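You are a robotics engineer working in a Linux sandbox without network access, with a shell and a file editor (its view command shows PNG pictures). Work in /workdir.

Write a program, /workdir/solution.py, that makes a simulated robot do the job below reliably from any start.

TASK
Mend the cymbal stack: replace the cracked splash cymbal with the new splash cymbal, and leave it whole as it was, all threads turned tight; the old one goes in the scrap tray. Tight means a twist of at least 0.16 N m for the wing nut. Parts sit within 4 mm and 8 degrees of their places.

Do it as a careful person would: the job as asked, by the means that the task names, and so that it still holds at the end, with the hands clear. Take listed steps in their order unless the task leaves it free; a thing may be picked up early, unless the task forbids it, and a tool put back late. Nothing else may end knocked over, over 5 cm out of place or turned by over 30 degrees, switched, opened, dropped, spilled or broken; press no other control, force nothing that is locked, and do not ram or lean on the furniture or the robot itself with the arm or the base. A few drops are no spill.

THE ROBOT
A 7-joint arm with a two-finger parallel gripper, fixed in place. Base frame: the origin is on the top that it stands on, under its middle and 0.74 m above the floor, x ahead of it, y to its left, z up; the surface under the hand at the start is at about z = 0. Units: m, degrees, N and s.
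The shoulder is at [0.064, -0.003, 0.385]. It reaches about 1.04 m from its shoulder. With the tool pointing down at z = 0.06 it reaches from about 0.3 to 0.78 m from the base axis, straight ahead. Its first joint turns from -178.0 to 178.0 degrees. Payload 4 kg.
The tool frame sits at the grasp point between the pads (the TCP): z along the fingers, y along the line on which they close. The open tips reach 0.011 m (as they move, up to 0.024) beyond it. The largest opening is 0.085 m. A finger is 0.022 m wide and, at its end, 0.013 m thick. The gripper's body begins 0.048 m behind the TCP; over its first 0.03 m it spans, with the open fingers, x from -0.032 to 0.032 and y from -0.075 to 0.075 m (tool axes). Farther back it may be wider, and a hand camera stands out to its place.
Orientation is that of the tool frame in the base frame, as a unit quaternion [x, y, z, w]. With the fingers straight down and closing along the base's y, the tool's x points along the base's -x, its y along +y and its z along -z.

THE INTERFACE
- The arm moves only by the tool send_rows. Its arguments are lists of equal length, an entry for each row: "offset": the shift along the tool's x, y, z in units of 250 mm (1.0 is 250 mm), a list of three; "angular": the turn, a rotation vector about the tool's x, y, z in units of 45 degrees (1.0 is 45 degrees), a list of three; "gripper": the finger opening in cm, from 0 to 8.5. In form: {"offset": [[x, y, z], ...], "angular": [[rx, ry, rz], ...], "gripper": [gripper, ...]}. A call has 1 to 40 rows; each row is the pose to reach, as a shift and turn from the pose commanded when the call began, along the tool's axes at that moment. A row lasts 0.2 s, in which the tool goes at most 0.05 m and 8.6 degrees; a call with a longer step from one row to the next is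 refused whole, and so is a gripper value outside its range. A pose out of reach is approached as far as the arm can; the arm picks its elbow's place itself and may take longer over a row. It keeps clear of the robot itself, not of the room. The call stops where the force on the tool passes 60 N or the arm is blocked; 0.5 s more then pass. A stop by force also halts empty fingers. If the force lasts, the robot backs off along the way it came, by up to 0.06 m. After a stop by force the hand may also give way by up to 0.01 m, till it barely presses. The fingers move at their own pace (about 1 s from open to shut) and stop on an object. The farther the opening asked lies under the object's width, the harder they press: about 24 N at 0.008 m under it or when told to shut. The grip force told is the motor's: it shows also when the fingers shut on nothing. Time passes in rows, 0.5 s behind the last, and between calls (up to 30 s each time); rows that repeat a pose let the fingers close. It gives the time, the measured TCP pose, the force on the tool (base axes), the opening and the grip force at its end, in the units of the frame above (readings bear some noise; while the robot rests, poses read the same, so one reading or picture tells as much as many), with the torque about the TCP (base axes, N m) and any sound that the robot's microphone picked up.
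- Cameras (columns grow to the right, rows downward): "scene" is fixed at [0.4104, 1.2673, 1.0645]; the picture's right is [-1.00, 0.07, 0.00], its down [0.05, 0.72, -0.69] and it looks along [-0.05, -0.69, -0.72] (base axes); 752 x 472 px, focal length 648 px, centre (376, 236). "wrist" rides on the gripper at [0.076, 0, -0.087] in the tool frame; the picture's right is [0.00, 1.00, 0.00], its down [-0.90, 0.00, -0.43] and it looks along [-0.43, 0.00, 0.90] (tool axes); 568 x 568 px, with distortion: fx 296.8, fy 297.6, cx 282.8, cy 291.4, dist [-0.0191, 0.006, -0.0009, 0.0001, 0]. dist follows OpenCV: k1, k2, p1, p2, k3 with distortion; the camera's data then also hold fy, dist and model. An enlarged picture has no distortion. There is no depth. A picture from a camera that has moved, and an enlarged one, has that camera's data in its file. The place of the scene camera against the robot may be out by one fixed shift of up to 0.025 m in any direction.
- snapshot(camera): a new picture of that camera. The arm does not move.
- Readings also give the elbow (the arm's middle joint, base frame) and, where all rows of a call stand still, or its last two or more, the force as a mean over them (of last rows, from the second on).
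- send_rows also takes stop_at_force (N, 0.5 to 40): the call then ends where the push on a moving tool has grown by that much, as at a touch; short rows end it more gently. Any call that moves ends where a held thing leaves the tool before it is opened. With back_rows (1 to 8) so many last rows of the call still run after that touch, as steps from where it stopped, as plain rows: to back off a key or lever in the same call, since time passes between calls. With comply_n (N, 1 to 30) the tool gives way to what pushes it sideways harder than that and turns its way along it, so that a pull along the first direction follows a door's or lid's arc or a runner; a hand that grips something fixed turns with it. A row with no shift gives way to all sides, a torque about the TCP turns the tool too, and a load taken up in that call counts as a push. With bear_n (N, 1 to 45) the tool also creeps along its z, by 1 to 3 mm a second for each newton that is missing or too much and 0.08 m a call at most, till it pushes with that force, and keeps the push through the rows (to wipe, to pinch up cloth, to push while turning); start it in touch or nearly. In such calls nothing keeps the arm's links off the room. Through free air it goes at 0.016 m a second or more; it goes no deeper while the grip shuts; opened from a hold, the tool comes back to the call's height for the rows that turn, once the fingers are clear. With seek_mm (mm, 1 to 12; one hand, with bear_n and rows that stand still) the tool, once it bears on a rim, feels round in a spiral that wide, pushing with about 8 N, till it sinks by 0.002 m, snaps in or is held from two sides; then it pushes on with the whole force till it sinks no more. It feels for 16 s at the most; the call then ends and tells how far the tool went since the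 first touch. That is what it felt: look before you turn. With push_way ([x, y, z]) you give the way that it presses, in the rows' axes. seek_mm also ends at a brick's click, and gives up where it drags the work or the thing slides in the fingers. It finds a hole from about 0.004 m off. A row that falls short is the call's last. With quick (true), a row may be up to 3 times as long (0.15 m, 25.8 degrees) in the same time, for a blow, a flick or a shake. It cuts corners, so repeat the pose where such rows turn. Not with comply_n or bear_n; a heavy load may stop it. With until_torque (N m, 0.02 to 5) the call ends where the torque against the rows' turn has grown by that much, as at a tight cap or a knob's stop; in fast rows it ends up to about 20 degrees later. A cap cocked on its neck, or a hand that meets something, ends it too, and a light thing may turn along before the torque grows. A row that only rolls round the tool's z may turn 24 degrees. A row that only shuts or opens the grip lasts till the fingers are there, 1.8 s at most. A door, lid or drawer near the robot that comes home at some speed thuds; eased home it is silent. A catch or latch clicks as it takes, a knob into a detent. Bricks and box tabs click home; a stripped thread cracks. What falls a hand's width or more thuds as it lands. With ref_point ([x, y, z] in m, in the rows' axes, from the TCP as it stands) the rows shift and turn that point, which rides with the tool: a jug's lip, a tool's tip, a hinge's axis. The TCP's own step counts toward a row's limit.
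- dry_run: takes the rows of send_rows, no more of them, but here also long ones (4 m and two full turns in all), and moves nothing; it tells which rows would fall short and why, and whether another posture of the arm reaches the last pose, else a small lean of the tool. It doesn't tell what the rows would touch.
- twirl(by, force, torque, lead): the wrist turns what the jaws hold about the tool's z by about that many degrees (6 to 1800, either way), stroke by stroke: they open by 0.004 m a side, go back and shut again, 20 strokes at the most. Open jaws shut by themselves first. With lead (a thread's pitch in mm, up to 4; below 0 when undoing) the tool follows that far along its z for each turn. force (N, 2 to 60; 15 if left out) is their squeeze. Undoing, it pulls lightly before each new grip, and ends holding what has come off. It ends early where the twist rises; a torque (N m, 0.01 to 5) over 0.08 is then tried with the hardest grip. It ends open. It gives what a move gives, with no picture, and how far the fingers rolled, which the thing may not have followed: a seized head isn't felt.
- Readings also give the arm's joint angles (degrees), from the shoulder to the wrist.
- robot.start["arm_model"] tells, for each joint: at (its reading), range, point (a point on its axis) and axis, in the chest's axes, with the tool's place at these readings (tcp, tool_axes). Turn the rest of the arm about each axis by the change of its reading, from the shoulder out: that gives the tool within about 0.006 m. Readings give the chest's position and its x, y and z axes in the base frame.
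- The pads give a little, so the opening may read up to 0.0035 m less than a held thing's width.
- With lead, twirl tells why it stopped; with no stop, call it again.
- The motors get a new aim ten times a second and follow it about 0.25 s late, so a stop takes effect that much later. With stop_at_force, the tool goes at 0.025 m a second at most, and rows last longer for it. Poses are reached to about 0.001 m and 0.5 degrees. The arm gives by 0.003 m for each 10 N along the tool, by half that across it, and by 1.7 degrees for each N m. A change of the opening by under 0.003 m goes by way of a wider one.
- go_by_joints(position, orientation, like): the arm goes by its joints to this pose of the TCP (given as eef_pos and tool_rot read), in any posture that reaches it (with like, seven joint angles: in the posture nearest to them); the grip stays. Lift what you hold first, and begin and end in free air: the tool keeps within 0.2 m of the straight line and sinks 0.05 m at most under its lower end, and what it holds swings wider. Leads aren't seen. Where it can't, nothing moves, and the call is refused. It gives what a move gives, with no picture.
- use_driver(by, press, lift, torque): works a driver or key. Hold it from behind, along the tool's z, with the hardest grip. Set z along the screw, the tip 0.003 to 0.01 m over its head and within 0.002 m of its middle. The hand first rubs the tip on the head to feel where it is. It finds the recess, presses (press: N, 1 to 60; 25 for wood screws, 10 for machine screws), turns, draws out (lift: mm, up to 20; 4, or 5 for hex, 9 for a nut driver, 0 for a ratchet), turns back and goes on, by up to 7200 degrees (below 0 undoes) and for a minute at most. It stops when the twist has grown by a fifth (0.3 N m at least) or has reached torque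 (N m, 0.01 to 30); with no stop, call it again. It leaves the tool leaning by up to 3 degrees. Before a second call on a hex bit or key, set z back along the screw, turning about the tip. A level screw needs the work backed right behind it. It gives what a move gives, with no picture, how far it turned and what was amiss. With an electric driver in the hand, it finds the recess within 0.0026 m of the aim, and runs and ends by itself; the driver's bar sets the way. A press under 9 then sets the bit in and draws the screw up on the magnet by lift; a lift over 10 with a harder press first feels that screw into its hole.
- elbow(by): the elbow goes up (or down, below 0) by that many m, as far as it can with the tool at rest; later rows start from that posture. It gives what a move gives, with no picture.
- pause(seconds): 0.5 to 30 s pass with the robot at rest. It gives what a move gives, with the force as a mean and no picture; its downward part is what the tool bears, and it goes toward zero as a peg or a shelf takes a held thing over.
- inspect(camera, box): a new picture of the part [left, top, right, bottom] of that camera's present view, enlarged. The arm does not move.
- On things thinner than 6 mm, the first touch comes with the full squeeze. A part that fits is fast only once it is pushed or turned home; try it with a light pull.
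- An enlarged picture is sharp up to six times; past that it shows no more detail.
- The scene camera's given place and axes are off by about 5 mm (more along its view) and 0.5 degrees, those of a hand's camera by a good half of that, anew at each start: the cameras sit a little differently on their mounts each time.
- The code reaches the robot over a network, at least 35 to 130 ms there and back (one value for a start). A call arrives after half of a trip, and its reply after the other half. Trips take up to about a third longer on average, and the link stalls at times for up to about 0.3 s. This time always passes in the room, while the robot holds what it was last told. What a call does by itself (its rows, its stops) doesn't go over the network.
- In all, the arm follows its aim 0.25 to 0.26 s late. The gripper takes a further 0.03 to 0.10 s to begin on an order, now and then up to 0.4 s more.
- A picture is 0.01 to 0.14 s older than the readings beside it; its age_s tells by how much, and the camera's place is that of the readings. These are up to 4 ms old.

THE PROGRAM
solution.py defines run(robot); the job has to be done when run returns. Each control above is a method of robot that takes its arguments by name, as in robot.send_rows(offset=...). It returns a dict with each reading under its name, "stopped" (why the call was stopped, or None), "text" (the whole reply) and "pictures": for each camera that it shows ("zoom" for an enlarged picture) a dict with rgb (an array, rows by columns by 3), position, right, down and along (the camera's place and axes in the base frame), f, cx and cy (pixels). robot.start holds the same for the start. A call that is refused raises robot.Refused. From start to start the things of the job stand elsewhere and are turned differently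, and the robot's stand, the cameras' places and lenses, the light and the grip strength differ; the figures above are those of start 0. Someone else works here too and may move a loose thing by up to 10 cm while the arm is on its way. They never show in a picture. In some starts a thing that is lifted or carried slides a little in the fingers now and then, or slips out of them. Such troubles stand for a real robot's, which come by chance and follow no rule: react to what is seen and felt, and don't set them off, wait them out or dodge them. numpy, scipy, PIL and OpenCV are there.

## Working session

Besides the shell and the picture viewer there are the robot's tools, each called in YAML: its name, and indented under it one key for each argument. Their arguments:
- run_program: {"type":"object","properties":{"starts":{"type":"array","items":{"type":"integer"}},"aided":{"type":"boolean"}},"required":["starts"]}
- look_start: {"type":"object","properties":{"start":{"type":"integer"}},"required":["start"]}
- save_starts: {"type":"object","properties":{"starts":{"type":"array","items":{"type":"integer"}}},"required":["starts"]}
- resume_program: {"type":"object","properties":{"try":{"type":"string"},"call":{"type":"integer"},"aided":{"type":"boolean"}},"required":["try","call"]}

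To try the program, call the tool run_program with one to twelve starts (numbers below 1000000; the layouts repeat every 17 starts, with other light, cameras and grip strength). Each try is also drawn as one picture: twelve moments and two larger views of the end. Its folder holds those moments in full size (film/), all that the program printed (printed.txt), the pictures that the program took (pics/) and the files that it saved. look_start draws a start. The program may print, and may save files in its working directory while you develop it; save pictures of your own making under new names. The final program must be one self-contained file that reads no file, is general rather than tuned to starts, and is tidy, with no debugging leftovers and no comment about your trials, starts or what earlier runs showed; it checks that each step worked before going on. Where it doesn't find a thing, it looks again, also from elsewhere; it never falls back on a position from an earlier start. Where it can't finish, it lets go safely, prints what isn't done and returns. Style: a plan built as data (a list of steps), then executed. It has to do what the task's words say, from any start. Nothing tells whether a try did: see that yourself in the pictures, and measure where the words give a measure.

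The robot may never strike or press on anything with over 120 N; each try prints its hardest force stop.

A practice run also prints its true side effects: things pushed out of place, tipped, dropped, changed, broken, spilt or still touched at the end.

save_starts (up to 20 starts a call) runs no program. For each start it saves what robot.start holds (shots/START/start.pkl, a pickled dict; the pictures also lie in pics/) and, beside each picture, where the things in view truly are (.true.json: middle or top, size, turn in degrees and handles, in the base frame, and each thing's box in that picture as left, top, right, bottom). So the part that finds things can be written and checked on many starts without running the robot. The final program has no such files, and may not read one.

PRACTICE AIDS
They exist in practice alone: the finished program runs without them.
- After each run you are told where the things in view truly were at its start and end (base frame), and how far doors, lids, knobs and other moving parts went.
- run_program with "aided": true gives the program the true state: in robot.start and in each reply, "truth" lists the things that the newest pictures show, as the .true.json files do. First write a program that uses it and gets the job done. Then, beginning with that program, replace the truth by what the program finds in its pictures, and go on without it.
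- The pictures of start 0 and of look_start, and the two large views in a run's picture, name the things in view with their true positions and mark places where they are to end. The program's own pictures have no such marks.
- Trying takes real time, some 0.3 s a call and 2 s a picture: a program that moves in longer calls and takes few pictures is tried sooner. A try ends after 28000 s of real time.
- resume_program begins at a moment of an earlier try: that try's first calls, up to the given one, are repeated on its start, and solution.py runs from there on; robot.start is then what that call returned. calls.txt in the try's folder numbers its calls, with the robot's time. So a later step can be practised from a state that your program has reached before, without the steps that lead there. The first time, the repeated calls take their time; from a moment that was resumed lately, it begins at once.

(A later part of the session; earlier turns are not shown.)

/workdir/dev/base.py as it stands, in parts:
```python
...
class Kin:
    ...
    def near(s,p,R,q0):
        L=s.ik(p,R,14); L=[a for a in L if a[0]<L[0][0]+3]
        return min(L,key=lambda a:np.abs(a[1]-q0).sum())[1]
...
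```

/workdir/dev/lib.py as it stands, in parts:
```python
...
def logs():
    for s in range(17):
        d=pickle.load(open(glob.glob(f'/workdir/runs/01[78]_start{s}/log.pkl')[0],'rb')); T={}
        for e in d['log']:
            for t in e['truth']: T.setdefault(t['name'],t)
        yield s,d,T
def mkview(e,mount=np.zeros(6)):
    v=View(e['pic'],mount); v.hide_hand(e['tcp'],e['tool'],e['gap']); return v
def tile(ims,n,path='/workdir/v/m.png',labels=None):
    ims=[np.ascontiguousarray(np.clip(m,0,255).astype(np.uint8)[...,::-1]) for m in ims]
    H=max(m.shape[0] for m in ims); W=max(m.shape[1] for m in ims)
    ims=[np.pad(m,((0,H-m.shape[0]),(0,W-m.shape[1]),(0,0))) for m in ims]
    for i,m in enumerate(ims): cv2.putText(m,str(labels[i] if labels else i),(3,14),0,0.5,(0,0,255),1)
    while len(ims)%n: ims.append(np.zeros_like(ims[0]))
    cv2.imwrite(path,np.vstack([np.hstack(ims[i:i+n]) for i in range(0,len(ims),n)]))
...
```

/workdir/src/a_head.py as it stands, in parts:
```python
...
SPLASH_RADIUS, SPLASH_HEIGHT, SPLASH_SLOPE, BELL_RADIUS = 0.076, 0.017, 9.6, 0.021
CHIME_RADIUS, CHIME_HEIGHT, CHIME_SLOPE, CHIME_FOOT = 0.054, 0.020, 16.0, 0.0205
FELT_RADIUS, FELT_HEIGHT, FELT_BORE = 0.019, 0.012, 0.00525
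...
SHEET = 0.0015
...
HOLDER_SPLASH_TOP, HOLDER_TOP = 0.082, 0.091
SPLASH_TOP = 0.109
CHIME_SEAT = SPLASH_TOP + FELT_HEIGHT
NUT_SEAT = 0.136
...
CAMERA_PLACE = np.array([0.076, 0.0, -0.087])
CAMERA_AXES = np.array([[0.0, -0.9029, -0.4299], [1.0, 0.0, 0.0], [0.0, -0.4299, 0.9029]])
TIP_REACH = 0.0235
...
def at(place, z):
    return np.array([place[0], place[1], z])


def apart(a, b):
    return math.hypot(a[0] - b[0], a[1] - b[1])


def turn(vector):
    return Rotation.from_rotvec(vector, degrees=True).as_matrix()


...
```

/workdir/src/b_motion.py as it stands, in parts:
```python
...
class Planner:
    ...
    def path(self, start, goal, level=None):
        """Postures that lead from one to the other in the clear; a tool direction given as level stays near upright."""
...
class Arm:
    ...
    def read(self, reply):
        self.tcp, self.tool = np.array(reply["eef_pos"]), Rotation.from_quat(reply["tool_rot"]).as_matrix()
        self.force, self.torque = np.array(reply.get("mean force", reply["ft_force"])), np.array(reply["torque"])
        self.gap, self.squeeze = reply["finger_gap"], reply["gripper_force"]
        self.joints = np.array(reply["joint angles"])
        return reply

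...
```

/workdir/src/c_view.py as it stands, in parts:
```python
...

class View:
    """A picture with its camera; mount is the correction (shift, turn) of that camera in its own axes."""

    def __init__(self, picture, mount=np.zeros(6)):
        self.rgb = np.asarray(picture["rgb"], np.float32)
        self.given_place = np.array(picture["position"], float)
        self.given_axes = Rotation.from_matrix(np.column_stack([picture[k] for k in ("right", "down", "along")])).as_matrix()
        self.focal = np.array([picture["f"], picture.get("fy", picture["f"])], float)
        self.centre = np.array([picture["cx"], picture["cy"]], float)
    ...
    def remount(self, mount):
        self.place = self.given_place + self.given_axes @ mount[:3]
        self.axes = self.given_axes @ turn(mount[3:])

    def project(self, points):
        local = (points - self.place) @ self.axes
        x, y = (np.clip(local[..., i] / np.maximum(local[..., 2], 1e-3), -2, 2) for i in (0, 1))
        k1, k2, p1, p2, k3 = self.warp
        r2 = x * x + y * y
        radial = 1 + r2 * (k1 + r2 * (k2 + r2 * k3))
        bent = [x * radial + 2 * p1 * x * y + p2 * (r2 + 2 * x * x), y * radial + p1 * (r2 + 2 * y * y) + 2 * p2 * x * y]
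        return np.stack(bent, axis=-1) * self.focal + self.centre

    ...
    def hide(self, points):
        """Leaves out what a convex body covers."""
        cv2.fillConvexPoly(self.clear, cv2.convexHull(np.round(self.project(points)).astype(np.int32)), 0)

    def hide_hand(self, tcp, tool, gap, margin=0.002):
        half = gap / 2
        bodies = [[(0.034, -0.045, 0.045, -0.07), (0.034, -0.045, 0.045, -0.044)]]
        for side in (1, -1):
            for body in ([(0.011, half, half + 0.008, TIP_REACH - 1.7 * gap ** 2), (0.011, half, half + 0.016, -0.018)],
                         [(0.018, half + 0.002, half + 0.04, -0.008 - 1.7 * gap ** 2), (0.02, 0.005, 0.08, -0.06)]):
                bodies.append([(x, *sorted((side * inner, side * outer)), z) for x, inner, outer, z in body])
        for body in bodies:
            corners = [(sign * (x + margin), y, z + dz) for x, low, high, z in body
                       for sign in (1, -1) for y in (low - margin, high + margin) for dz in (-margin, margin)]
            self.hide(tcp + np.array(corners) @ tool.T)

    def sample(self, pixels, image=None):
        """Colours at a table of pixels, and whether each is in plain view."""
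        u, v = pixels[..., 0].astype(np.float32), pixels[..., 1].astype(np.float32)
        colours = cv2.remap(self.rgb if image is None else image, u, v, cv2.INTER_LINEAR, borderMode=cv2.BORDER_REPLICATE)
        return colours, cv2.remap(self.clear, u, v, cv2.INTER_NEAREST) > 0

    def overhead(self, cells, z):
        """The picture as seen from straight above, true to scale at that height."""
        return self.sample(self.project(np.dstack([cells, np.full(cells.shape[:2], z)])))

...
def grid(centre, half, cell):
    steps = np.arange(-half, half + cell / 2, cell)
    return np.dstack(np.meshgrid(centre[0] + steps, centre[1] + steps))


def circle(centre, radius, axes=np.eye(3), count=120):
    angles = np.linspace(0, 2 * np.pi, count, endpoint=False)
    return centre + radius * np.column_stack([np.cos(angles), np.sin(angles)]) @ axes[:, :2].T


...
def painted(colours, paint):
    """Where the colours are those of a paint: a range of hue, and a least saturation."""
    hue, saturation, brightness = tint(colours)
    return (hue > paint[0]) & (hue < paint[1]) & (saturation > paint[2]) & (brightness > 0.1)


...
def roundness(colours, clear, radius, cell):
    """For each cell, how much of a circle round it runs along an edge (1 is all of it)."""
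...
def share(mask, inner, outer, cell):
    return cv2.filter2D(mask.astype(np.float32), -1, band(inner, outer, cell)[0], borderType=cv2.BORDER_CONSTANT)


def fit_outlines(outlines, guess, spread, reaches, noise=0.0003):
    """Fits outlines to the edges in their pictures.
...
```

View /workdir/v/m.png

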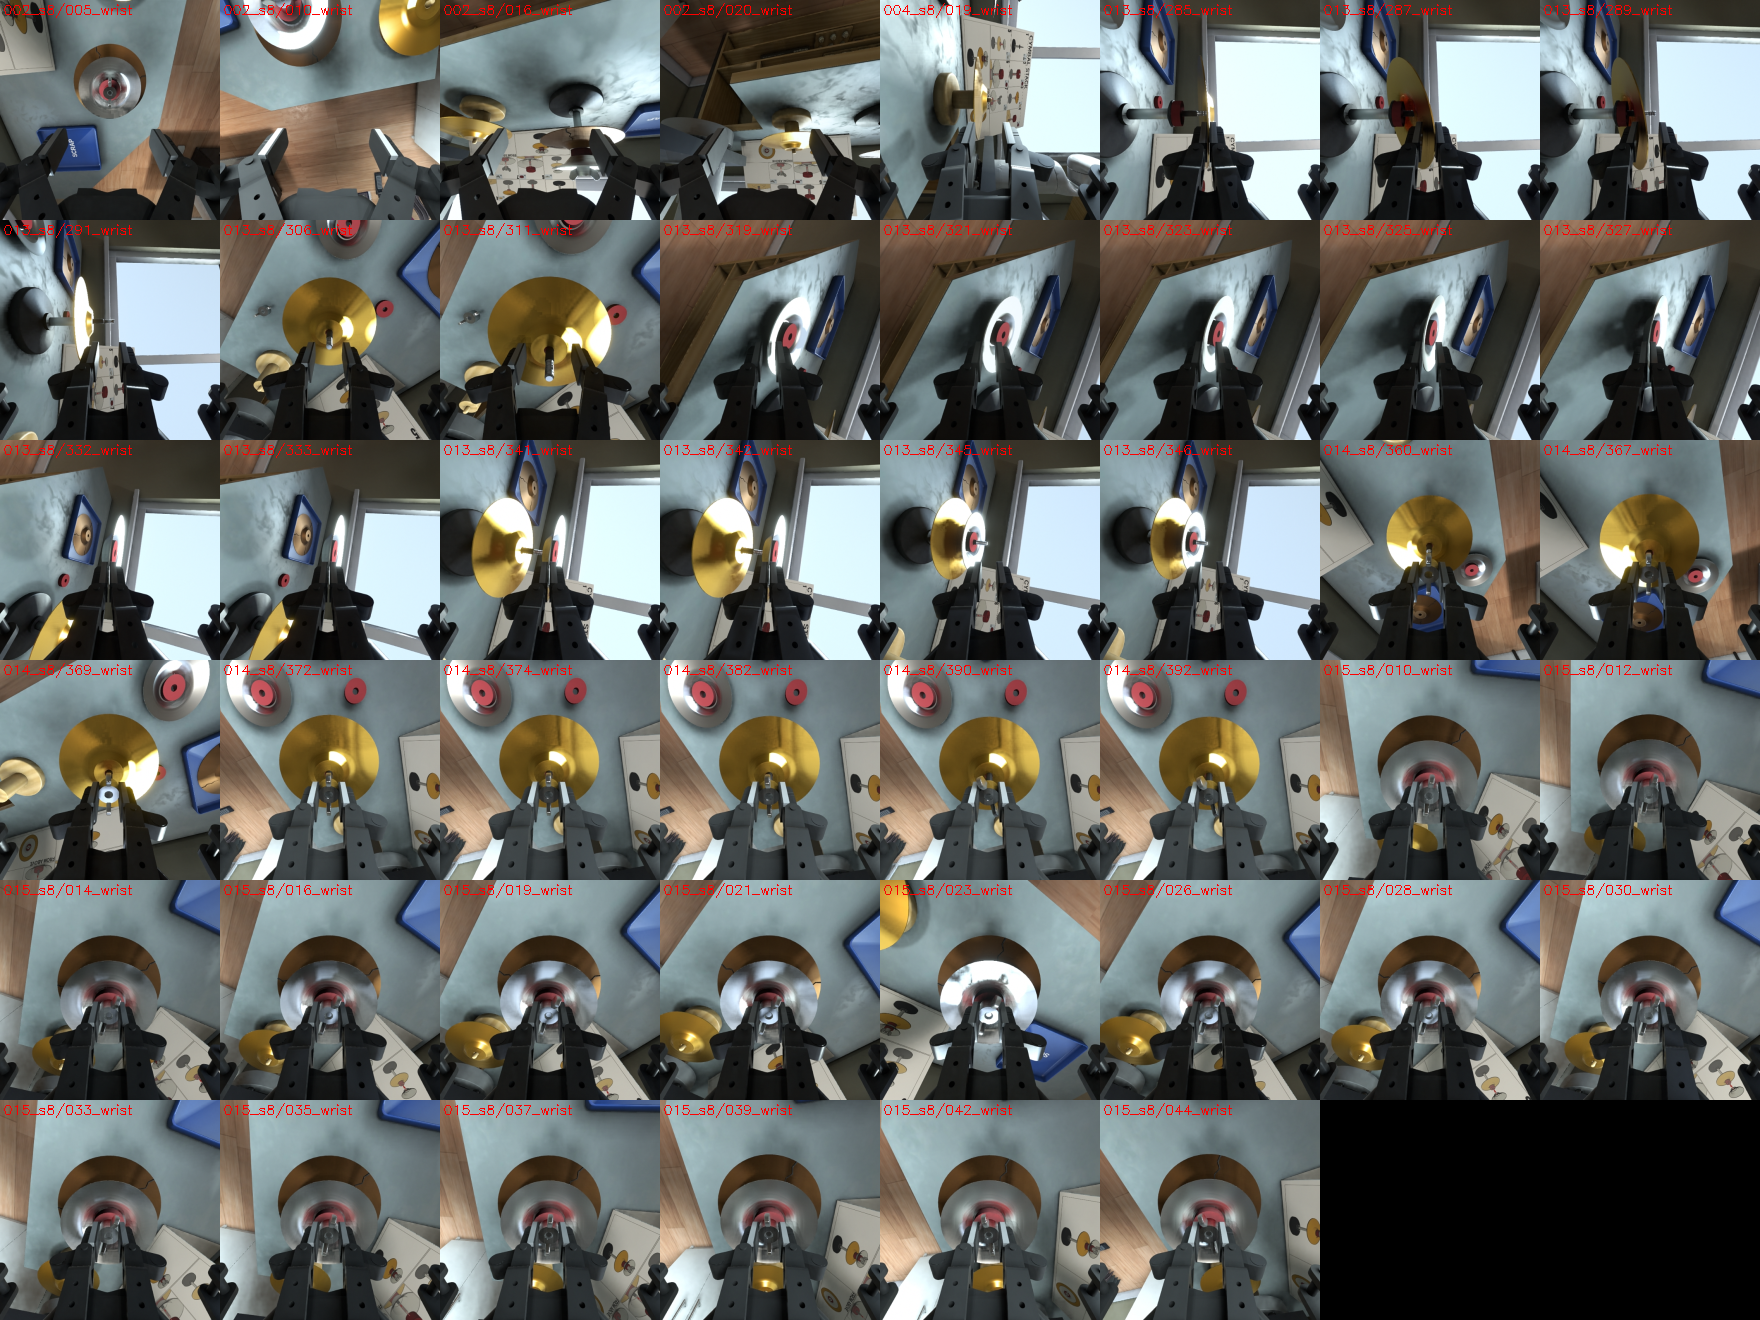

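```bash
cd /workdir && python3 - <<'EOF'
import re
s=open('src/c_view.py').read()
a=s.index("    def hide_hand"); b=s.index("    def sample")
s=s[:a]+'''    def hide_hand(self, tcp, tool, gap, margin=0.0015):
        """Leaves out the palm, and the pad, heel and link of each finger."""
        half, tip = gap / 2, TIP_REACH - 0.013 * (gap / 0.085) ** 3
        bodies = [[(0.036, 0.0, 0.1, -0.066), (0.036, 0.0, 0.1, -0.08)],
                  [(0.011, half, half + 0.008, tip), (0.011, half, half + 0.014, tip - 0.04)],
                  [(0.0135, half, half + 0.04, tip - 0.034), (0.0135, half + 0.03 + 0.3 * half, 0.1, -0.07)],
                  [(0.0195, half, half + 0.02, tip - 0.04), (0.0195, 0.004 + 0.25 * half, 0.035 + half, -0.075)]]
        for side, body in itertools.product((1, -1), bodies):
            corners = [(sign * (x + margin), side * y, z + margin) for x, inner, outer, z in body
                       for sign in (1, -1) for y in (inner - margin, outer + margin)]
            self.hide(tcp + np.array(corners) @ tool.T)

'''+s[b:]
open('src/c_view.py','w').write(s)
EOF
cat >> dev/lib.py <<'EOF'
import json
def loadpic(path):
    d=json.load(open(path.replace('.png','.json'))); d['rgb']=cv2.imread(path)[...,::-1].copy(); return d
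def handof(v):
    tool=v.given_axes@CAMERA_AXES.T; return v.given_place-tool@CAMERA_PLACE,tool
EOF
cat > dev/t2.py <<'EOF'
exec(open('dev/lib.py').read())
ims=[]
for f,g in (('002_start8/pics/010',.085),('013_start8/pics/311',.037),('014_start8/pics/372',.021),('013_start8/pics/342',.002),('017_start0/pics/009',.085),('013_start8/pics/285',.002)):
    v=View(loadpic(f'runs/{f}_wrist.png')); v.hide_hand(*handof(v),g); im=255*(v.rgb/255)**.6
    im[cv2.morphologyEx(v.clear,cv2.MORPH_GRADIENT,np.ones((2,2)))>0]=(0,255,0); ims.append(im)
tile(ims,3)
EOF
python3 dev/t2.py
```

```text
(no output)
```

View /workdir/v/m.png

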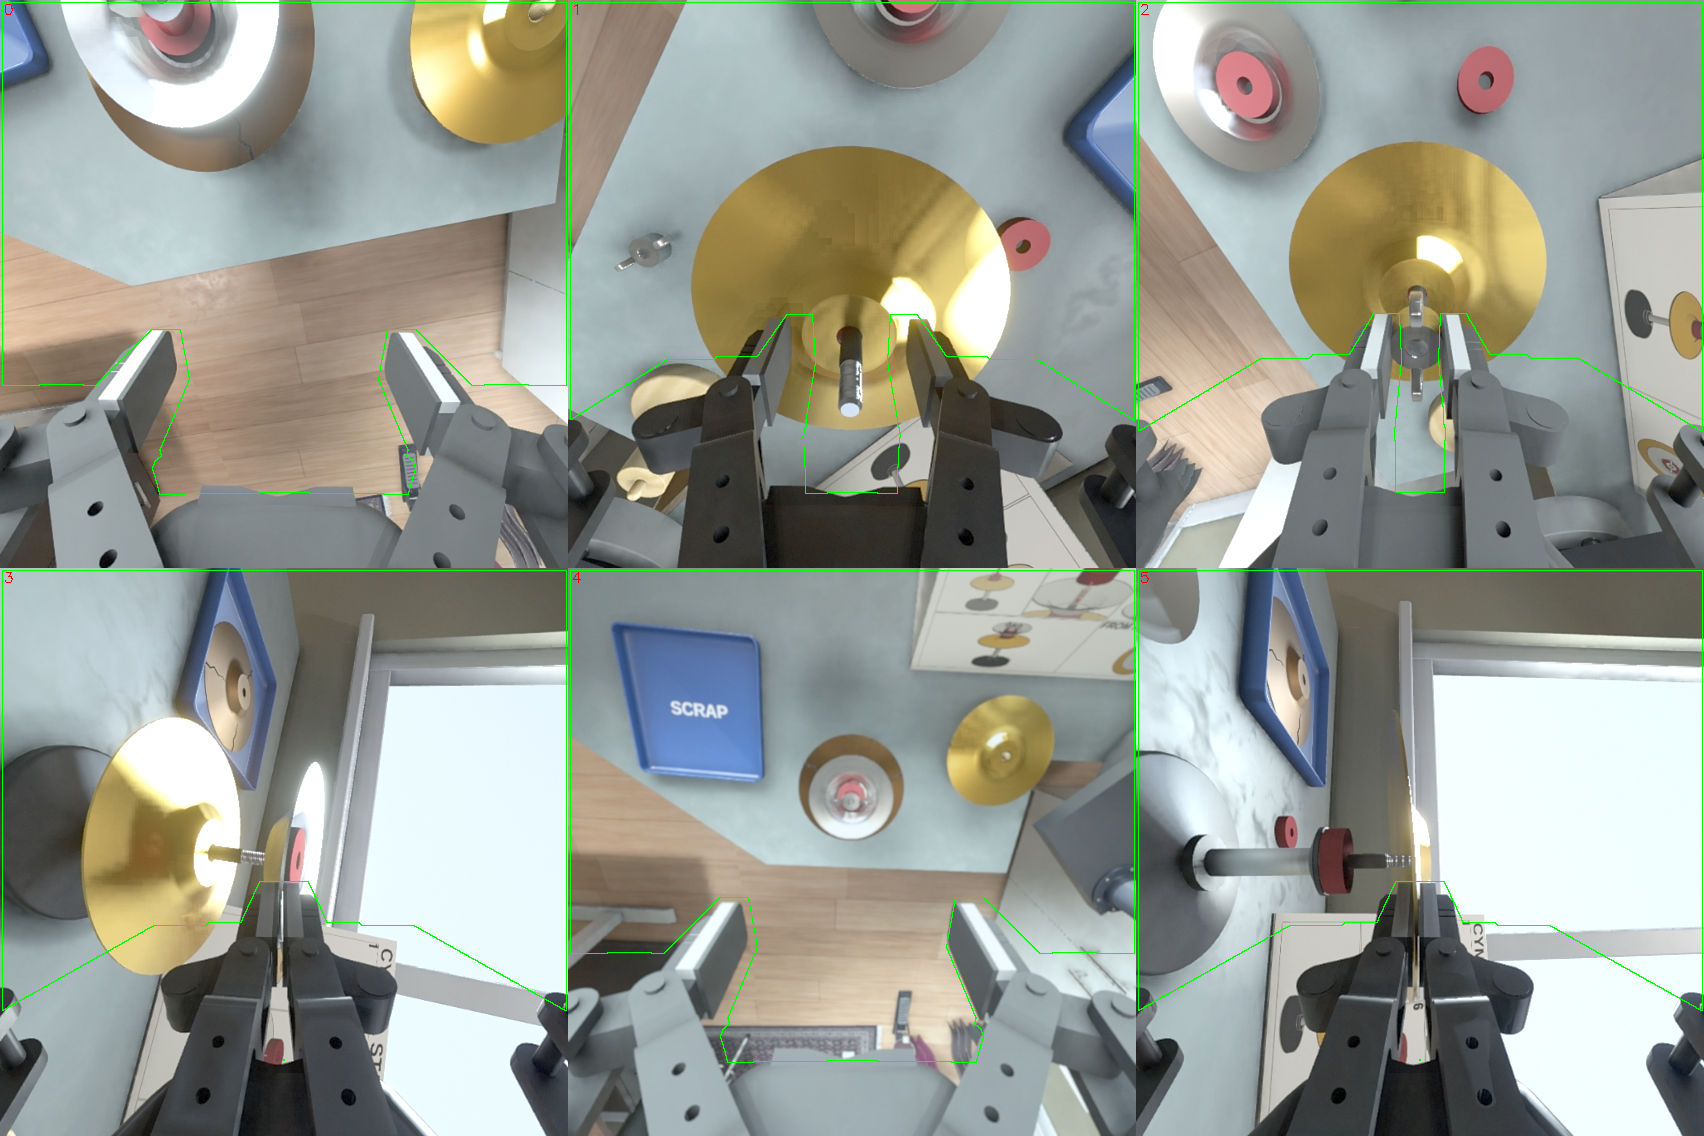

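```bash
cd /workdir && sed -i 's/\[(0.036, 0.0, 0.1, -0.066)/[(0.036, 0.0, 0.1, -0.064)/' src/c_view.py && cat > src/d_find.py <<'EOF'
# ----------------------------------------------------------------------------------------------
# Finding things

RED, GOLD, BRONZE, BLUE = (-25, 14, 0.28), (28, 62, 0.5), (15, 45, 0.3), (205, 245, 0.35)


@dataclass(frozen=True)
class Round:
    """A round thing seen from above: its edges (radius, height), and a ring (inner, outer, height) of its paint."""
    rims: tuple
    paint: tuple
    patch: tuple
    cell: float = 0.002

    def raised(self, by):
        return Round(tuple((radius, z + by) for radius, z in self.rims), self.paint,
                     (*self.patch[:2], self.patch[2] + by), self.cell)

    def spot(self, view, near, half, taken=()):
        """The best place for the thing within a square, away from the taken (place, radius), and its score."""
        cells = grid(near, half + self.rims[0][0], self.cell)
        score = np.mean([roundness(*view.overhead(cells, z), radius, self.cell) for radius, z in self.rims], axis=0)
        colours, clear = view.overhead(cells, self.patch[2])
        score *= np.clip(0.3 + share(painted(colours, self.paint) & clear, *self.patch[:2], self.cell) / 0.4, 0, 1)
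        score[np.abs(cells - near[:2]).max(axis=2) > half] = 0
        for place, radius in taken:
            score[np.linalg.norm(cells - place[:2], axis=2) < radius] = 0
        best = np.unravel_index(score.argmax(), score.shape)
        return cells[best], float(score[best])

    def refine(self, view, place, reaches=(0.003, 0.0015, 0.0008)):
        """The place to a fraction of a millimetre, and the share of the outer edge that agrees."""
        def outlines(values):
            return [(view, circle(at(values, z), radius), values[2]) for radius, z in self.rims]
        values, _, shares = fit_outlines(outlines, [*place[:2], 0], np.array([0.005, 0.005, 0.0004]), reaches)
        return values[:2], shares[0]


SPLASH = Round(((SPLASH_RADIUS, SHEET - SPLASH_HEIGHT),), GOLD, (0.025, 0.07, -0.012))
FELT = Round(((FELT_RADIUS, FELT_HEIGHT), (FELT_BORE, FELT_HEIGHT)), RED, (0.007, 0.017, FELT_HEIGHT), 0.001)
CHIME = Round(((CHIME_RADIUS, CHIME_HEIGHT), (FELT_RADIUS, SHEET + FELT_HEIGHT)), RED, (0.007, 0.017, SHEET + FELT_HEIGHT), 0.001)
STACK = Round(((CHIME_RADIUS, CHIME_SEAT + CHIME_HEIGHT), SPLASH.raised(SPLASH_TOP).rims[0]), RED, (0.011, 0.02, NUT_SEAT))


def calibrate(views, place):
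    """The hand camera's mount and the axis of the stack, from pictures of the stack taken all round it."""
    def outlines(values):
        for view in views:
            view.remount(values[:6])
        return [(view, circle(at(values[6 + 3 * i:], z), radius), values[8 + 3 * i])
                for view in views for i, (radius, z) in enumerate(STACK.rims)]
    guess = np.r_[np.zeros(6), place[:2], 0, place[:2], 0]
    spread = np.r_[[0.003] * 3, [0.35] * 3, [0.005, 0.005, 0.0002] * 2]
    values, doubt, shares = fit_outlines(outlines, guess, spread, (0.008, 0.004, 0.002, 0.001, 0.0006), 0.00015)
    return values, doubt, shares


EOF
cat > dev/t3.py <<'EOF'
exec(open('dev/lib.py').read())
M={}
for s,d,T in logs():
    C=np.array(T['cymbal stand']['centre']); N=np.array(T['new splash cymbal']['centre'])
    out=''
    t=time.process_time()
    for e in [dict(pic=d['start']['pictures']['wrist'],tcp=np.array(d['start']['eef_pos']),tool=Rotation.from_quat(d['start']['tool_rot']).as_matrix(),gap=.085)]+d['log'][:4]:
        v=mkview(e)
        for R,P in ((STACK,C),(SPLASH.raised(HOLDER_SPLASH_TOP),N)):
            p,sc=R.spot(v,v.place,0.4); p2,sc2=R.spot(v,v.place,0.4,[(P,0.03)])
            out+=f" {min(apart(p,P)*1e3,99):2.0f}:{sc:.2f}/{sc2:.2f}"
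        out+=' |'
    print(f'{s:2d}',out,round(time.process_time()-t,1))
for s,d,T in logs():
    C=np.array(T['cymbal stand']['centre'])
    t=time.process_time()
    val,dbt,sh=calibrate([mkview(e) for e in d['log'][4:]],C+[.002,-.002,0]); M[s]=val
    v2,_,_=calibrate([mkview(e) for e in d['log'][4:8]],C+[.002,-.002,0])
    k=np.r_[[1e3]*3,[1]*3]
    print(s,val[:6]*k,'d4',(v2-val)[:6]*k,'chime',(val[6:9]-[*T['cup chime']['centre'][:2],0])*1e3,'spl',(val[9:12]-[*T['cracked splash cymbal']['centre'][:2],0])*1e3,np.mean(sh[::2]).round(2),np.mean(sh[1::2]).round(2),round(time.process_time()-t,1))
print(dbt*np.r_[k,[1e3]*6]); pickle.dump(M,open('dev/mounts.pkl','wb'))
EOF
python3 dev/t3.py
```

```text
 0   2:0.87/0.28  2:0.92/0.34 |  2:0.97/0.17 99:0.65/0.65 |  2:0.93/0.26  3:0.91/0.47 |  1:0.93/0.31  4:0.91/0.71 |  2:0.93/0.27 99:0.66/0.66 | 7.6
 1  99:0.08/0.08 99:0.24/0.24 |  4:0.92/0.32 99:0.47/0.47 |  6:0.91/0.32  4:0.91/0.28 |  6:0.92/0.33  7:0.90/0.60 |  5:0.92/0.37  4:0.54/0.52 | 7.2
 2   0:0.94/0.19  2:0.51/0.46 |  4:0.94/0.36 99:0.69/0.69 |  2:0.93/0.27  1:0.93/0.54 |  3:0.92/0.36  5:0.92/0.67 |  2:0.92/0.30  2:0.66/0.63 | 7.0
 3   6:0.79/0.37  6:0.81/0.46 |  6:0.96/0.35  5:0.55/0.24 |  5:0.93/0.33  5:0.94/0.31 |  4:0.93/0.37  5:0.94/0.24 |  6:0.93/0.34  7:0.76/0.23 | 7.2
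 4   4:0.74/0.11  4:0.79/0.37 |  3:0.96/0.30 99:0.67/0.67 |  2:0.93/0.33  6:0.96/0.54 |  2:0.93/0.28  2:0.94/0.68 |  3:0.94/0.27  3:0.85/0.66 | 7.4
 5  99:0.10/0.10 10:0.36/0.34 |  6:0.93/0.35 99:0.58/0.58 |  3:0.91/0.28  3:0.94/0.50 |  5:0.92/0.28  4:0.93/0.70 |  4:0.91/0.23  4:0.84/0.62 | 7.2
 6   2:0.58/0.33 99:0.26/0.26 |  1:0.96/0.21 99:0.52/0.52 |  4:0.92/0.29  3:0.92/0.32 |  1:0.93/0.29  4:0.91/0.58 |  2:0.93/0.23  1:0.61/0.52 | 6.6
 7   9:0.19/0.10  7:0.94/0.30 |  4:0.92/0.38 99:0.29/0.29 |  1:0.94/0.25  2:0.93/0.36 |  4:0.95/0.35  4:0.93/0.55 |  2:0.92/0.27  2:0.68/0.43 | 6.9
 8   5:0.76/0.22  3:0.52/0.35 |  4:0.97/0.17 99:0.63/0.63 |  3:0.96/0.31  4:0.92/0.51 |  5:0.97/0.36  4:0.93/0.64 |  4:0.97/0.27 99:0.67/0.67 | 6.5
 9   4:0.77/0.38  5:0.46/0.24 |  5:0.92/0.40  6:0.43/0.23 |  6:0.93/0.41  2:0.96/0.36 |  5:0.92/0.36  9:0.94/0.40 |  5:0.91/0.35  5:0.75/0.40 | 6.3
10   2:0.95/0.20  3:0.70/0.26 |  3:0.92/0.31  7:0.81/0.42 |  1:0.94/0.33  1:0.92/0.24 |  2:0.93/0.27  5:0.90/0.25 |  3:0.93/0.26  6:0.93/0.27 | 7.3
11   3:0.52/0.33  4:0.95/0.47 |  2:0.94/0.38 99:0.42/0.42 |  4:0.91/0.34  2:0.94/0.42 |  1:0.92/0.33  4:0.93/0.63 |  2:0.91/0.28  1:0.74/0.54 | 7.9
12   4:0.95/0.21 99:0.58/0.58 |  5:0.95/0.30 99:0.68/0.68 |  5:0.92/0.32  4:0.93/0.57 |  7:0.92/0.38  8:0.91/0.69 |  7:0.93/0.31 99:0.66/0.66 | 10.3
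13  99:0.19/0.19  2:0.55/0.26 |  4:0.80/0.38 99:0.48/0.48 |  3:0.93/0.30  5:0.90/0.39 |  3:0.95/0.23  5:0.89/0.52 |  3:0.92/0.27 99:0.57/0.57 | 7.9
14   6:0.61/0.37 11:0.84/0.43 |  8:0.33/0.11 99:0.51/0.51 |  6:0.90/0.31 10:0.92/0.66 |  3:0.90/0.24  4:0.87/0.80 |  5:0.89/0.19  8:0.74/0.74 | 9.9
15  99:0.25/0.25 99:0.20/0.20 |  4:0.85/0.39 99:0.51/0.51 |  3:0.94/0.27  3:0.93/0.51 |  1:0.95/0.27  1:0.94/0.68 |  3:0.95/0.26  2:0.72/0.65 | 7.2
16   3:0.61/0.29  2:0.95/0.41 |  2:0.97/0.30 13:0.27/0.24 |  2:0.93/0.35  1:0.94/0.33 |  3:0.91/0.28  4:0.93/0.24 |  1:0.91/0.27  2:0.78/0.24 | 6.8
0 [ 1.39  1.79 -2.38  0.13 -0.01 -0.07] d4 [ 0.06  0.03 -0.09 -0.   -0.02  0.02] chime [-0.24  0.56 -0.01] spl [-0.32  0.55 -0.03] 0.91 0.78 0.8
1 [ 0.54  2.6  -2.03 -0.38  0.02 -0.05] d4 [ 0.15  0.12 -0.    0.02 -0.1   0.22] chime [0.61 1.35 0.04] spl [ 0.48  0.26 -0.02] 0.77 0.65 0.8
2 [ 0.68  0.39 -1.83 -0.09  0.    0.15] d4 [ 0.03 -0.01 -0.07 -0.01  0.01 -0.05] chime [ 0.97 -0.12 -0.01] spl [ 0.9  -0.1  -0.03] 0.9 0.76 0.8
3 [ 0.33  0.09  0.28 -0.34  0.14  0.19] d4 [ 0.05  0.01  0.16  0.02  0.01 -0.06] chime [-0.48 -1.78  0.05] spl [-0.56 -1.8   0.05] 0.94 0.76 0.7
4 [-0.44  1.49 -2.76  0.07 -0.27  0.21] d4 [-0.1  -0.09 -0.11 -0.02  0.09 -0.25] chime [-0.82  0.63 -0.04] spl [-0.83  0.85 -0.03] 0.84 0.65 0.8
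5 [ 0.12 -0.86 -4.28  0.06 -0.49  0.18] d4 [ 0.   -0.02  0.1   0.    0.   -0.02] chime [-1.28  0.55  0.05] spl [-1.41  0.67 -0.04] 0.89 0.75 0.7
6 [-0.64 -0.61 -2.63 -0.27  0.06  0.06] d4 [-0.12  0.02  0.19  0.02  0.04 -0.08] chime [0.97 0.28 0.04] spl [1.08 0.39 0.08] 0.89 0.75 0.7
7 [ 0.95  1.59 -2.58  0.02 -0.25  0.49] d4 [-0.02 -0.03 -0.24 -0.04  0.11 -0.38] chime [ 0.27 -1.9  -0.07] spl [-0.67 -1.91 -0.06] 0.82 0.75 0.7
8 [ 0.91  3.61  2.35  0.08 -0.22  0.06] d4 [-0.03 -0.09  0.09 -0.01  0.07 -0.2 ] chime [ 0.18 -1.22  0.06] spl [ 0.05 -1.03  0.09] 0.86 0.71 0.8
9 [ 2.88  1.41 -3.98 -0.28 -0.09  0.74] d4 [-0.26 -0.13  0.25 -0.    0.2  -0.5 ] chime [-0.23  0.99  0.03] spl [-0.36  1.01 -0.01] 0.88 0.75 0.8
10 [ 1.92  0.34  2.44  0.42 -0.2   0.02] d4 [-0.24 -0.26 -0.06 -0.09  0.08  0.02] chime [-0.21  1.38  0.03] spl [-0.07  1.45  0.12] 0.85 0.68 0.8
11 [-0.32  0.38 -2.21 -0.16  0.02  0.31] d4 [-0.05 -0.04 -0.05 -0.02  0.06 -0.17] chime [1.28 1.66 0.02] spl [ 1.35  0.73 -0.01] 0.91 0.76 0.8
12 [ 0.35  1.85 -0.7  -0.26  0.37 -0.07] d4 [-0.01  0.17  0.15  0.04 -0.05  0.17] chime [ 0.62 -0.46 -0.07] spl [ 0.5  -1.48 -0.07] 0.85 0.67 0.8
13 [-0.24 -1.57  3.75  0.32  0.13 -0.01] d4 [ 0.33  0.12  0.15  0.03 -0.06 -0.04] chime [-1.75  0.53  0.1 ] spl [-1.84  0.63  0.11] 0.89 0.69 0.8
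14 [-3.28  0.37 -8.44  0.27 -0.15  0.11] d4 [ 0.04  0.02 -0.02  0.   -0.04  0.09] chime [ 0.89  1.31 -0.14] spl [ 0.86  0.36 -0.06] 0.9 0.79 0.8
15 [ 2.11  0.52 -1.44 -0.05 -0.28 -0.09] d4 [ 0.05 -0.    0.01  0.    0.06 -0.23] chime [-1.57  0.4   0.01] spl [-1.71  0.48  0.06] 0.95 0.73 0.8
16 [-0.02 -3.43 -3.58 -0.46 -0.02  0.53] d4 [-0.11 -0.02  0.13  0.01  0.11 -0.29] chime [-0.24  1.08  0.06] spl [-0.31  1.11  0.07] 0.9 0.75 0.8
[0.15 0.17 0.27 0.04 0.06 0.12 0.04 0.04 0.08 0.04 0.04 0.09]
```

```bash
cd /workdir && head -c 2500 runs/015_start8/printed.txt; echo; echo ------; grep -n "grip" runs/005_start8/printed.txt runs/006_start8/printed.txt | head -14 | cut -c1-200
```

```text
grip 11.1 [0.5303, 0.0202, 0.1634] F [-0.7, 1.2, 0.4] T [0.02, -0.01, 0.0] g 0.0221 26.7
undo 12.5 [0.5307, 0.02, 0.163] F [0.2, 0.7, 1.9] T [0.02, 0.0, -0.02] g 0.0215 27.0
  > nut [0.53, 0.02, 0.147] -180.0 0
['mean force: [0.1, 1.29, 2.3]']
undo 14.0 [0.5295, 0.0199, 0.1631] F [-1.5, 0.2, 1.2] T [-0.04, 0.03, 0.09] g 0.0211 26.5
  > nut [0.53, 0.02, 0.147] 180.0 0
['mean force: [-0.92, 0.27, 0.61]']
undo 15.5 [0.5308, 0.0202, 0.1632] F [0.9, 1.1, 3.4] T [0.07, 0.0, -0.24] g 0.0204 26.7
  > nut [0.53, 0.02, 0.147] -180.0 0
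['mean force: [0.18, 0.54, 2.48]']
undo 16.9 [0.5306, 0.0202, 0.1632] F [0.9, 0.5, 0.3] T [0.0, -0.05, -0.27] g 0.0204 26.6
  > nut [0.53, 0.02, 0.147] -173.0 0
['mean force: [0.64, 0.95, 0.74]']
undo 18.5 [0.5305, 0.0202, 0.1632] F [-0.2, 0.6, -0.9] T [0.01, 0.01, -0.2] g 0.0204 26.8
  > nut [0.53, 0.02, 0.147] -165.0 0
['mean force: [-0.04, 0.18, 0.25]']
undo 20.0 [0.5304, 0.0203, 0.1633] F [2.3, 1.9, -0.3] T [0.02, 0.02, -0.05] g 0.0204 26.6
  > nut [0.53, 0.02, 0.147] -157.0 0
['mean force: [1.76, 1.16, 0.14]']
  > nut [0.53, 0.02, 0.148] -84.0 0
do 25.6 [0.5304, 0.0204, 0.1633] F [-0.1, 0.1, 0.5] T [0.01, -0.01, -0.13] g 0.0204 26.4 stopped in row 17: the torque grew by the amount asked; the commanded 
  > nut [0.53, 0.02, 0.147] -159.0 0
do 27.1 [0.5305, 0.0204, 0.1632] F [-0.4, 1.0, 0.0] T [0.09, -0.02, 0.11] g 0.0204 26.6
  > nut [0.53, 0.02, 0.147] -166.0 0
[0.95, 0.312, 0.001, -0.002]
do 28.6 [0.5305, 0.0204, 0.1632] F [0.8, 0.2, 0.3] T [0.02, 0.0, 0.2] g 0.0204 26.5
  > nut [0.53, 0.02, 0.147] -173.0 0
[0.969, 0.246, 0.002, -0.002]
do 30.8 [0.5306, 0.0203, 0.1632] F [0.1, 0.3, -0.4] T [-0.01, 0.0, 0.2] g 0.0204 26.7
  > nut [0.53, 0.02, 0.147] 180.0 0
[0.984, 0.178, 0.002, -0.002]
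do 32.3 [0.5305, 0.0202, 0.1633] F [0.1, -0.5, -0.6] T [0.01, -0.01, 0.2] g 0.0211 27.1
  > nut [0.53, 0.02, 0.147] 180.0 0
[0.994, 0.111, 0.002, -0.003]
do 33.8 [0.5306, 0.0202, 0.1635] F [2.4, -1.0, 0.1] T [0.0, -0.01, 0.13] g 0.0218 26.9
  > nut [0.53, 0.02, 0.147] 180.0 0
[0.999, 0.037, 0.001, -0.001]
do 35.3 [0.5298, 0.0197, 0.1635] F [-0.5, -1.2, -0.1] T [0.04, 0.05, 0.08] g 0.0218 27.2
  > nut [0.53, 0.02, 0.147] 180.0 0
[1.0, -0.031, -0.001, -0.003]
do 36.8 [0.5304, 0.0197, 0.1637] F [2.4, -1.3, -1.1] T [0.04, -0.02, -0.02] g 0.0216 27.0
  > nut [0.53, 0.02, 0.147] -180.0 0
[0.995, -0.101, -0.001, -0.003]
do 38.3 [0.5294, 0.0201, 0.1638] F [-1.3, -2.0, -0.4] T [-0.02, -0.03, -0.05] g 0.0208 26.3
  > nut [0.53, 0.02, 0.147] -180.0 0
[0.985, 
------
runs/005_start8/printed.txt:4:grip 7.9 [0.3087, 0.0434, 0.0971] F [-1.1, -0.6, 25.3] T [-0.1, -0.01, -0.01] g 0.0522 22.5  mean force: [-0.7, -0.81, 16.18]
runs/005_start8/printed.txt:10:grip 17.7 [0.3077, 0.0428, 0.106] F [0.2, -0.5, -0.5] T [-0.03, 0.02, -0.01] g 0.0697 0.1  mean force: [-0.1, -0.22, 0.31]
runs/005_start8/printed.txt:14:grip 23.9 [0.5323, 0.02, 0.164] F [0.5, 2.7, -1.4] T [0.03, 0.03, 0.01] g 0.0222 27.2  mean force: [0.36, 1.67, -0.12]
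runs/006_start8/printed.txt:3:tw 265.0 [0.531, 0.0204, 0.1766] F [0.9, -0.5, 0.3] T [-0.01, -0.03, -0.02] g 0.005 23.3 the grip shut on nothing mean force: [1.85, -0.27, 0.24] fingers rolled: -360.0 s
```

```bash
cd /workdir && cat > dev/t4.py <<'EOF'
exec(open('dev/lib.py').read())
M=pickle.load(open('dev/mounts.pkl','rb'))
for s,d,T in logs():
    C=np.array(T['cymbal stand']['centre'])
    if s in (0,3,8,14):
        for e in d['log']:
            v=mkview(e,M[s][:6]); print(s,e['tag'],e['tool'].T@(v.given_place-e['tcp'])*1e3,Rotation.from_matrix(CAMERA_AXES.T@e['tool'].T@v.given_axes).as_rotvec(degrees=True),end=' ')
            def outl(x): return [(v,circle(at(x,z)+[0,0,x[2]],r),0) for r,z in STACK.rims]
            x,db,sh=fit_outlines(outl,[*M[s][6:8],0],np.array([.005]*3),(.003,.0015,.0008),.00015)
            print((x-[*M[s][6:8],0])*1e3,np.round(sh,2))
EOF
python3 dev/t4.py; grep -n "wrist\|mount\|off by" runs/015_start8/printed.txt | head -3
```

```text
0 first [ 75.36   0.43 -86.67] [-0.01 -0.08 -0.13] [-0.35 -0.59  0.03] [0.63 0.42]
0 survey [ 76.98   0.95 -86.66] [-0.07 -0.03 -0.06] [-0.78  0.25 -0.73] [0.39 0.4 ]
0 survey [ 76.09  -0.6  -86.51] [-0.08  0.15 -0.  ] [ 0.06 -0.68 -1.28] [0.45 0.51]
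0 survey [ 75.46   0.39 -86.82] [ 0.01  0.03 -0.01] [-0.36 -0.46 -1.49] [0.37 0.57]
0 cal [ 75.36   0.8  -86.66] [ 0.02 -0.02 -0.04] [-0.02  0.04 -0.19] [0.96 0.69]
0 cal [ 76.48   1.1  -86.66] [-0.03 -0.04 -0.16] [ 0.   -0.07 -0.04] [0.96 0.95]
0 cal [ 75.67  -0.81 -87.05] [ 0.03  0.09 -0.04] [ 0.   -0.05  0.03] [0.89 0.99]
0 cal [ 77.34   0.34 -86.6 ] [-0.11 -0.06 -0.04] [-0.09  0.07 -0.03] [0.92 0.66]
0 cal [ 75.72  -0.28 -86.69] [-0.06  0.1  -0.03] [-0.1   0.05 -0.05] [0.74 0.59]
3 first [ 77.54  -0.66 -86.75] [-0.03 -0.11  0.04] [-0.14 -1.19 -1.37] [0.32 1.  ]
3 survey [ 75.81  -0.88 -87.1 ] [-0.11 -0.11 -0.02] [-0.68 -0.52 -0.06] [0.51 0.59]
3 survey [ 77.18   0.7  -86.64] [0.04 0.07 0.03] [ 0.72  0.01 -0.2 ] [0.61 0.6 ]
3 survey [ 77.34  -0.48 -86.88] [ 0.08 -0.05  0.06] [-0.41 -1.11  0.29] [0.84 0.48]
3 cal [ 77.1  -0.9 -86.8] [ 0.1  -0.02  0.01] [-0.03  0.12  0.12] [0.88 0.68]
3 cal [ 75.39  -1.16 -86.75] [-0.08 -0.05  0.01] [-0.01 -0.08  0.45] [0.91 0.95]
3 cal [ 77.11   1.14 -86.57] [-0.02  0.1   0.08] [ 0.01 -0.08  0.09] [0.89 0.99]
3 cal [ 74.96  -0.41 -86.61] [-0.09  0.06  0.01] [-0.14  0.08  0.24] [0.98 0.66]
3 cal [ 77.68   0.16 -87.15] [ 0.04  0.03 -0.07] [ 0.01 -0.01  0.05] [0.92 0.59]
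8 first [ 76.17  -1.49 -87.15] [-0.03  0.    0.07] [-0.07  0.21 -0.65] [0.66 1.  ]
8 survey [ 75.08   0.57 -86.89] [-0.05 -0.02  0.05] [-0.23  0.6  -0.15] [0.91 0.82]
8 survey [ 77.97   0.16 -86.59] [-0.13 -0.1   0.  ] [ 0.5  -0.14 -0.53] [0.65 0.92]
8 survey [ 76.03  -1.51 -86.8 ] [-0.01  0.07  0.05] [-0.26 -0.33 -0.45] [0.81 0.9 ]
8 cal [ 76.14  -1.19 -86.79] [-0.1   0.09  0.05] [0.01 0.   0.15] [1.   0.57]
8 cal [ 75.12  -0.17 -86.7 ] [-0.02  0.01  0.05] [-0.22  0.13 -0.01] [0.93 0.99]
8 cal [ 77.76   0.05 -86.6 ] [-0.12 -0.03  0.08] [-0.08  0.05  0.41] [0.94 0.99]
8 cal [ 75.37   1.14 -86.7 ] [0.04 0.01 0.15] [0.14 0.08 0.11] [0.98 0.67]
8 cal [ 77.91  -0.49 -86.67] [-0.05 -0.09  0.1 ] [-0.38 -0.2   0.39] [0.8  0.42]
14 first [ 74.89   0.45 -85.9 ] [-0.04  0.03 -0.15] [-0.06 -0.74 -0.83] [1.   0.98]
14 survey [ 76.52   1.07 -86.24] [-0.06  0.04 -0.04] [-0.69  0.26 -0.62] [0.99 0.83]
14 survey [ 75.54  -0.78 -86.25] [0.02 0.01 0.01] [ 0.74  0.03 -1.18] [0.86 0.88]
14 survey [ 74.91  -0.   -86.38] [-0.01  0.06 -0.15] [ 0.03 -0.7  -0.84] [0.95 0.9 ]
14 cal [ 75.15   0.26 -86.06] [ 0.01 -0.01 -0.04] [-0.    0.03 -0.34] [0.9  0.71]
14 cal [ 76.23   0.94 -86.08] [-0.03  0.13 -0.06] [ 0.07 -0.02 -0.33] [0.93 0.95]
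14 cal [ 75.56  -0.96 -86.2 ] [-0.01 -0.02 -0.07] [-0.06  0.04 -0.34] [0.92 0.99]
14 cal [ 76.83   0.31 -86.21] [-0.    0.   -0.13] [-0.07  0.07 -0.27] [0.92 0.71]
14 cal [ 75.46  -0.66 -85.58] [-0.05 -0.03 -0.15] [ 0.08  0.25 -0.4 ] [0.78 0.57]
21:do 25.6 [0.5304, 0.0204, 0.1633] F [-0.1, 0.1, 0.5] T [0.01, -0.01, -0.13] g 0.0204 26.4 stopped in row 17: the torque grew by the amount asked; the commanded 
```

```bash
cd /workdir && python3 - <<'EOF'
s=open('src/c_view.py').read()
a=s.index("class View:"); b=s.index("    def project")
s=s[:a]+'''def camera_pose(picture):
    axes = np.column_stack([picture[key] for key in ("right", "down", "along")])
    return np.array(picture["position"], float), Rotation.from_matrix(axes).as_matrix()


class View:
    """A picture with its camera, which rides on a mount (place, axes) on the pose (tcp, tool)."""

    def __init__(self, picture, mount, tcp=np.zeros(3), tool=np.eye(3)):
        self.rgb = np.asarray(picture["rgb"], np.float32)
        self.focal = np.array([picture["f"], picture.get("fy", picture["f"])], float)
        self.centre = np.array([picture["cx"], picture["cy"]], float)
        self.warp = np.array(picture.get("dist", np.zeros(5)), float)
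        self.clear = np.pad(np.ones(np.subtract(self.rgb.shape[:2], 4), np.uint8), 2)
        self.tcp, self.tool = tcp, tool
        self.remount(mount)

    def remount(self, mount):
        self.place, self.axes = self.tcp + self.tool @ mount[0], self.tool @ mount[1]

'''+s[b:]
s=s.replace("def hide_hand(self, tcp, tool, gap, margin","def hide_hand(self, gap, margin").replace("self.hide(tcp + np.array(corners) @ tool.T)","self.hide(self.tcp + np.array(corners) @ self.tool.T)")
open('src/c_view.py','w').write(s)
s=open('src/d_find.py').read()
a=s.index("def calibrate")
s=s[:a]+'''def calibrate(views, mount, place):
    """The hand camera's mount and the axis of the stack, from pictures of the stack taken all round it."""
    def shifted(values):
        return mount[0] + values[:3], turn(values[3:6]) @ mount[1]

    def outlines(values):
        for view in views:
            view.remount(shifted(values))
        return [(view, circle(at(values[6 + 3 * i:], z), radius), values[8 + 3 * i])
                for view in views for i, (radius, z) in enumerate(STACK.rims)]

    guess = np.r_[np.zeros(6), place[:2], 0, place[:2], 0]
    spread = np.r_[[0.0035] * 3, [0.35] * 3, [0.005, 0.005, 0.0002] * 2]
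    values, doubt, shares = fit_outlines(outlines, guess, spread, (0.008, 0.004, 0.002, 0.001, 0.0006), 0.00015)
    return shifted(values), values, shares


'''
open('src/d_find.py','w').write(s)
s=open('dev/lib.py').read()
s=s.replace("""def mkview(e,mount=np.zeros(6)):
    v=View(e['pic'],mount); v.hide_hand(e['tcp'],e['tool'],e['gap']); return v""","""NOM=(CAMERA_PLACE,Rotation.from_matrix(CAMERA_AXES).as_matrix())
def mkview(e,mount=NOM):
    v=View(e['pic'],mount,e['tcp'],e['tool']); v.hide_hand(e['gap']); return v""")
s=s[:s.index("def handof")]+'''def fileview(path,gap,mount=NOM):
    pic=loadpic(path); p,A=camera_pose(pic); tool=A@NOM[1].T
    v=View(pic,mount,p-tool@NOM[0],tool); v.hide_hand(gap); return v
'''
open('dev/lib.py','w').write(s)
EOF
cat > dev/t3.py <<'EOF'
exec(open('dev/lib.py').read())
M={}; A=[]
for s,d,T in logs():
    C=np.array(T['cymbal stand']['centre'])
    m,val,sh=calibrate([mkview(e) for e in d['log'][4:]],NOM,C+[.002,-.002,0]); M[s]=(m,val)
    _,v2,_=calibrate([mkview(e) for e in d['log'][4:8]],NOM,C+[.002,-.002,0])
    k=np.r_[[1e3]*3,[1]*3]; R=[]
    for e in d['log']:
        v=mkview(e,m)
        def outl(x): return [(v,circle(at(x,z)+[0,0,x[2]],r),0) for r,z in STACK.rims]
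        x,db,_=fit_outlines(outl,[*val[6:8],0],np.array([.005]*3),(.003,.0015,.0008),.00015); R.append((x-[*val[6:8],0])*1e3)
    R=np.array(R); A.append(val[:6]*k)
    print(s,val[:6]*k,'d4',(v2-val)[:6]*k,'spl',(val[9:12]-[*T['cracked splash cymbal']['centre'][:2],0])*1e3,np.abs(R[:4]).max(0),np.abs(R[4:]).max(0))
print(np.mean(A,0),np.std(A,0)); pickle.dump(M,open('dev/mounts.pkl','wb'))
EOF
python3 dev/t3.py
```

```text
0 [-0.12  1.45 -2.64  0.04  0.03 -0.2 ] d4 [-0.05  0.14  0.05  0.02  0.    0.13] spl [-0.33 -0.15  0.01] [0.52 0.28 1.76] [0.13 0.22 0.12]
1 [-1.47  0.16 -2.66 -0.01 -0.35 -0.25] d4 [-0.03 -0.04 -0.03 -0.02  0.01  0.1 ] spl [ 0.2  -0.62 -0.04] [0.61 0.63 0.99] [0.35 0.66 0.54]
2 [ 0.9   0.85 -1.84  0.03 -0.14  0.11] d4 [ 0.04  0.07  0.25  0.   -0.01  0.08] spl [-0.32 -0.3   0.05] [1.22 0.86 0.55] [0.16 0.17 0.44]
3 [ 0.11  0.3   0.72 -0.24 -0.37  0.22] d4 [-0.03 -0.33 -0.16 -0.04 -0.02 -0.34] spl [-0.41 -0.03  0.02] [0.65 0.92 1.71] [0.41 0.08 0.28]
4 [-0.16 -0.81 -2.77  0.01  0.13  0.35] d4 [ 0.03 -0.02 -0.2   0.04 -0.   -0.26] spl [-0.23 -0.13 -0.07] [0.53 0.44 1.08] [0.12 0.15 0.51]
5 [ 2.54 -0.42 -3.42  0.24  0.16  0.46] d4 [ 0.39 -0.1   0.13  0.05 -0.08 -0.46] spl [-0.03  0.47 -0.  ] [0.62 0.52 1.29] [0.14 0.38 0.49]
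6 [ 1.52 -0.89 -1.78 -0.11 -0.19 -0.03] d4 [-0.05  0.08 -0.28  0.03  0.02 -0.09] spl [-0.09  0.28 -0.  ] [0.63 0.43 1.11] [0.14 0.31 0.41]
7 [-0.27  0.33 -3.14 -0.08  0.1   0.11] d4 [-0.17  0.    0.06  0.03  0.03 -0.16] spl [-0.63 -0.26 -0.05] [0.64 1.05 1.06] [0.28 0.26 0.43]
8 [-4.21  1.7   1.03  0.32  0.08  0.23] d4 [-0.03  0.03 -0.06 -0.02  0.    0.15] spl [0.02 0.12 0.02] [1.02 1.04 1.29] [0.11 0.33 0.3 ]
9 [ 0.32  2.52 -4.   -0.19 -0.22  0.03] d4 [-0.05  0.04  0.06 -0.    0.01  0.07] spl [-0.22 -0.2  -0.04] [0.46 1.41 0.67] [0.06 0.09 0.24]
10 [-1.35  2.26  2.18  0.17  0.5   0.32] d4 [ 0.06  0.03 -0.08  0.02 -0.01 -0.1 ] spl [0.07 0.03 0.03] [1.69 1.27 0.34] [0.1  0.21 0.22]
11 [ 0.98 -0.09 -2.28 -0.06 -0.22  0.12] d4 [ 0.05  0.05  0.06 -0.03 -0.01  0.23] spl [ 0.21 -0.53  0.08] [0.86 0.62 1.83] [0.18 0.28 0.45]
12 [-0.61 -0.04 -0.95 -0.42 -0.35 -0.03] d4 [-0.05  0.23 -0.09  0.06  0.02 -0.07] spl [-0.06 -0.37 -0.06] [0.99 0.43 0.85] [0.31 0.15 0.59]
13 [-0.27  0.74  4.52  0.06  0.38  0.38] d4 [ 0.01 -0.05  0.13  0.03 -0.   -0.23] spl [-0.22  0.11  0.05] [1.35 1.32 0.71] [0.14 0.19 0.31]
14 [ 3.12 -4.46 -6.87 -0.08  0.26 -0.47] d4 [ 0.09  0.12 -0.21 -0.04 -0.01  0.37] spl [ 0.2  -0.81 -0.08] [0.77 0.94 1.3 ] [0.43 0.34 0.55]
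15 [ 0.24  2.83 -1.19  0.5  -0.03 -0.06] d4 [-0.08  0.05  0.15 -0.02  0.01  0.21] spl [-0.37  0.04  0.02] [0.89 0.76 1.01] [0.11 0.08 0.1 ]
16 [ 4.18 -0.21 -1.27 -0.17 -0.32  0.05] d4 [-0.02 -0.06 -0.12  0.    0.01 -0.12] spl [-0.26  0.12 -0.07] [1.23 0.86 1.27] [0.15 0.41 0.33]
[ 0.32  0.37 -1.55  0.   -0.03  0.08] [1.85 1.63 2.52 0.21 0.26 0.24]
```

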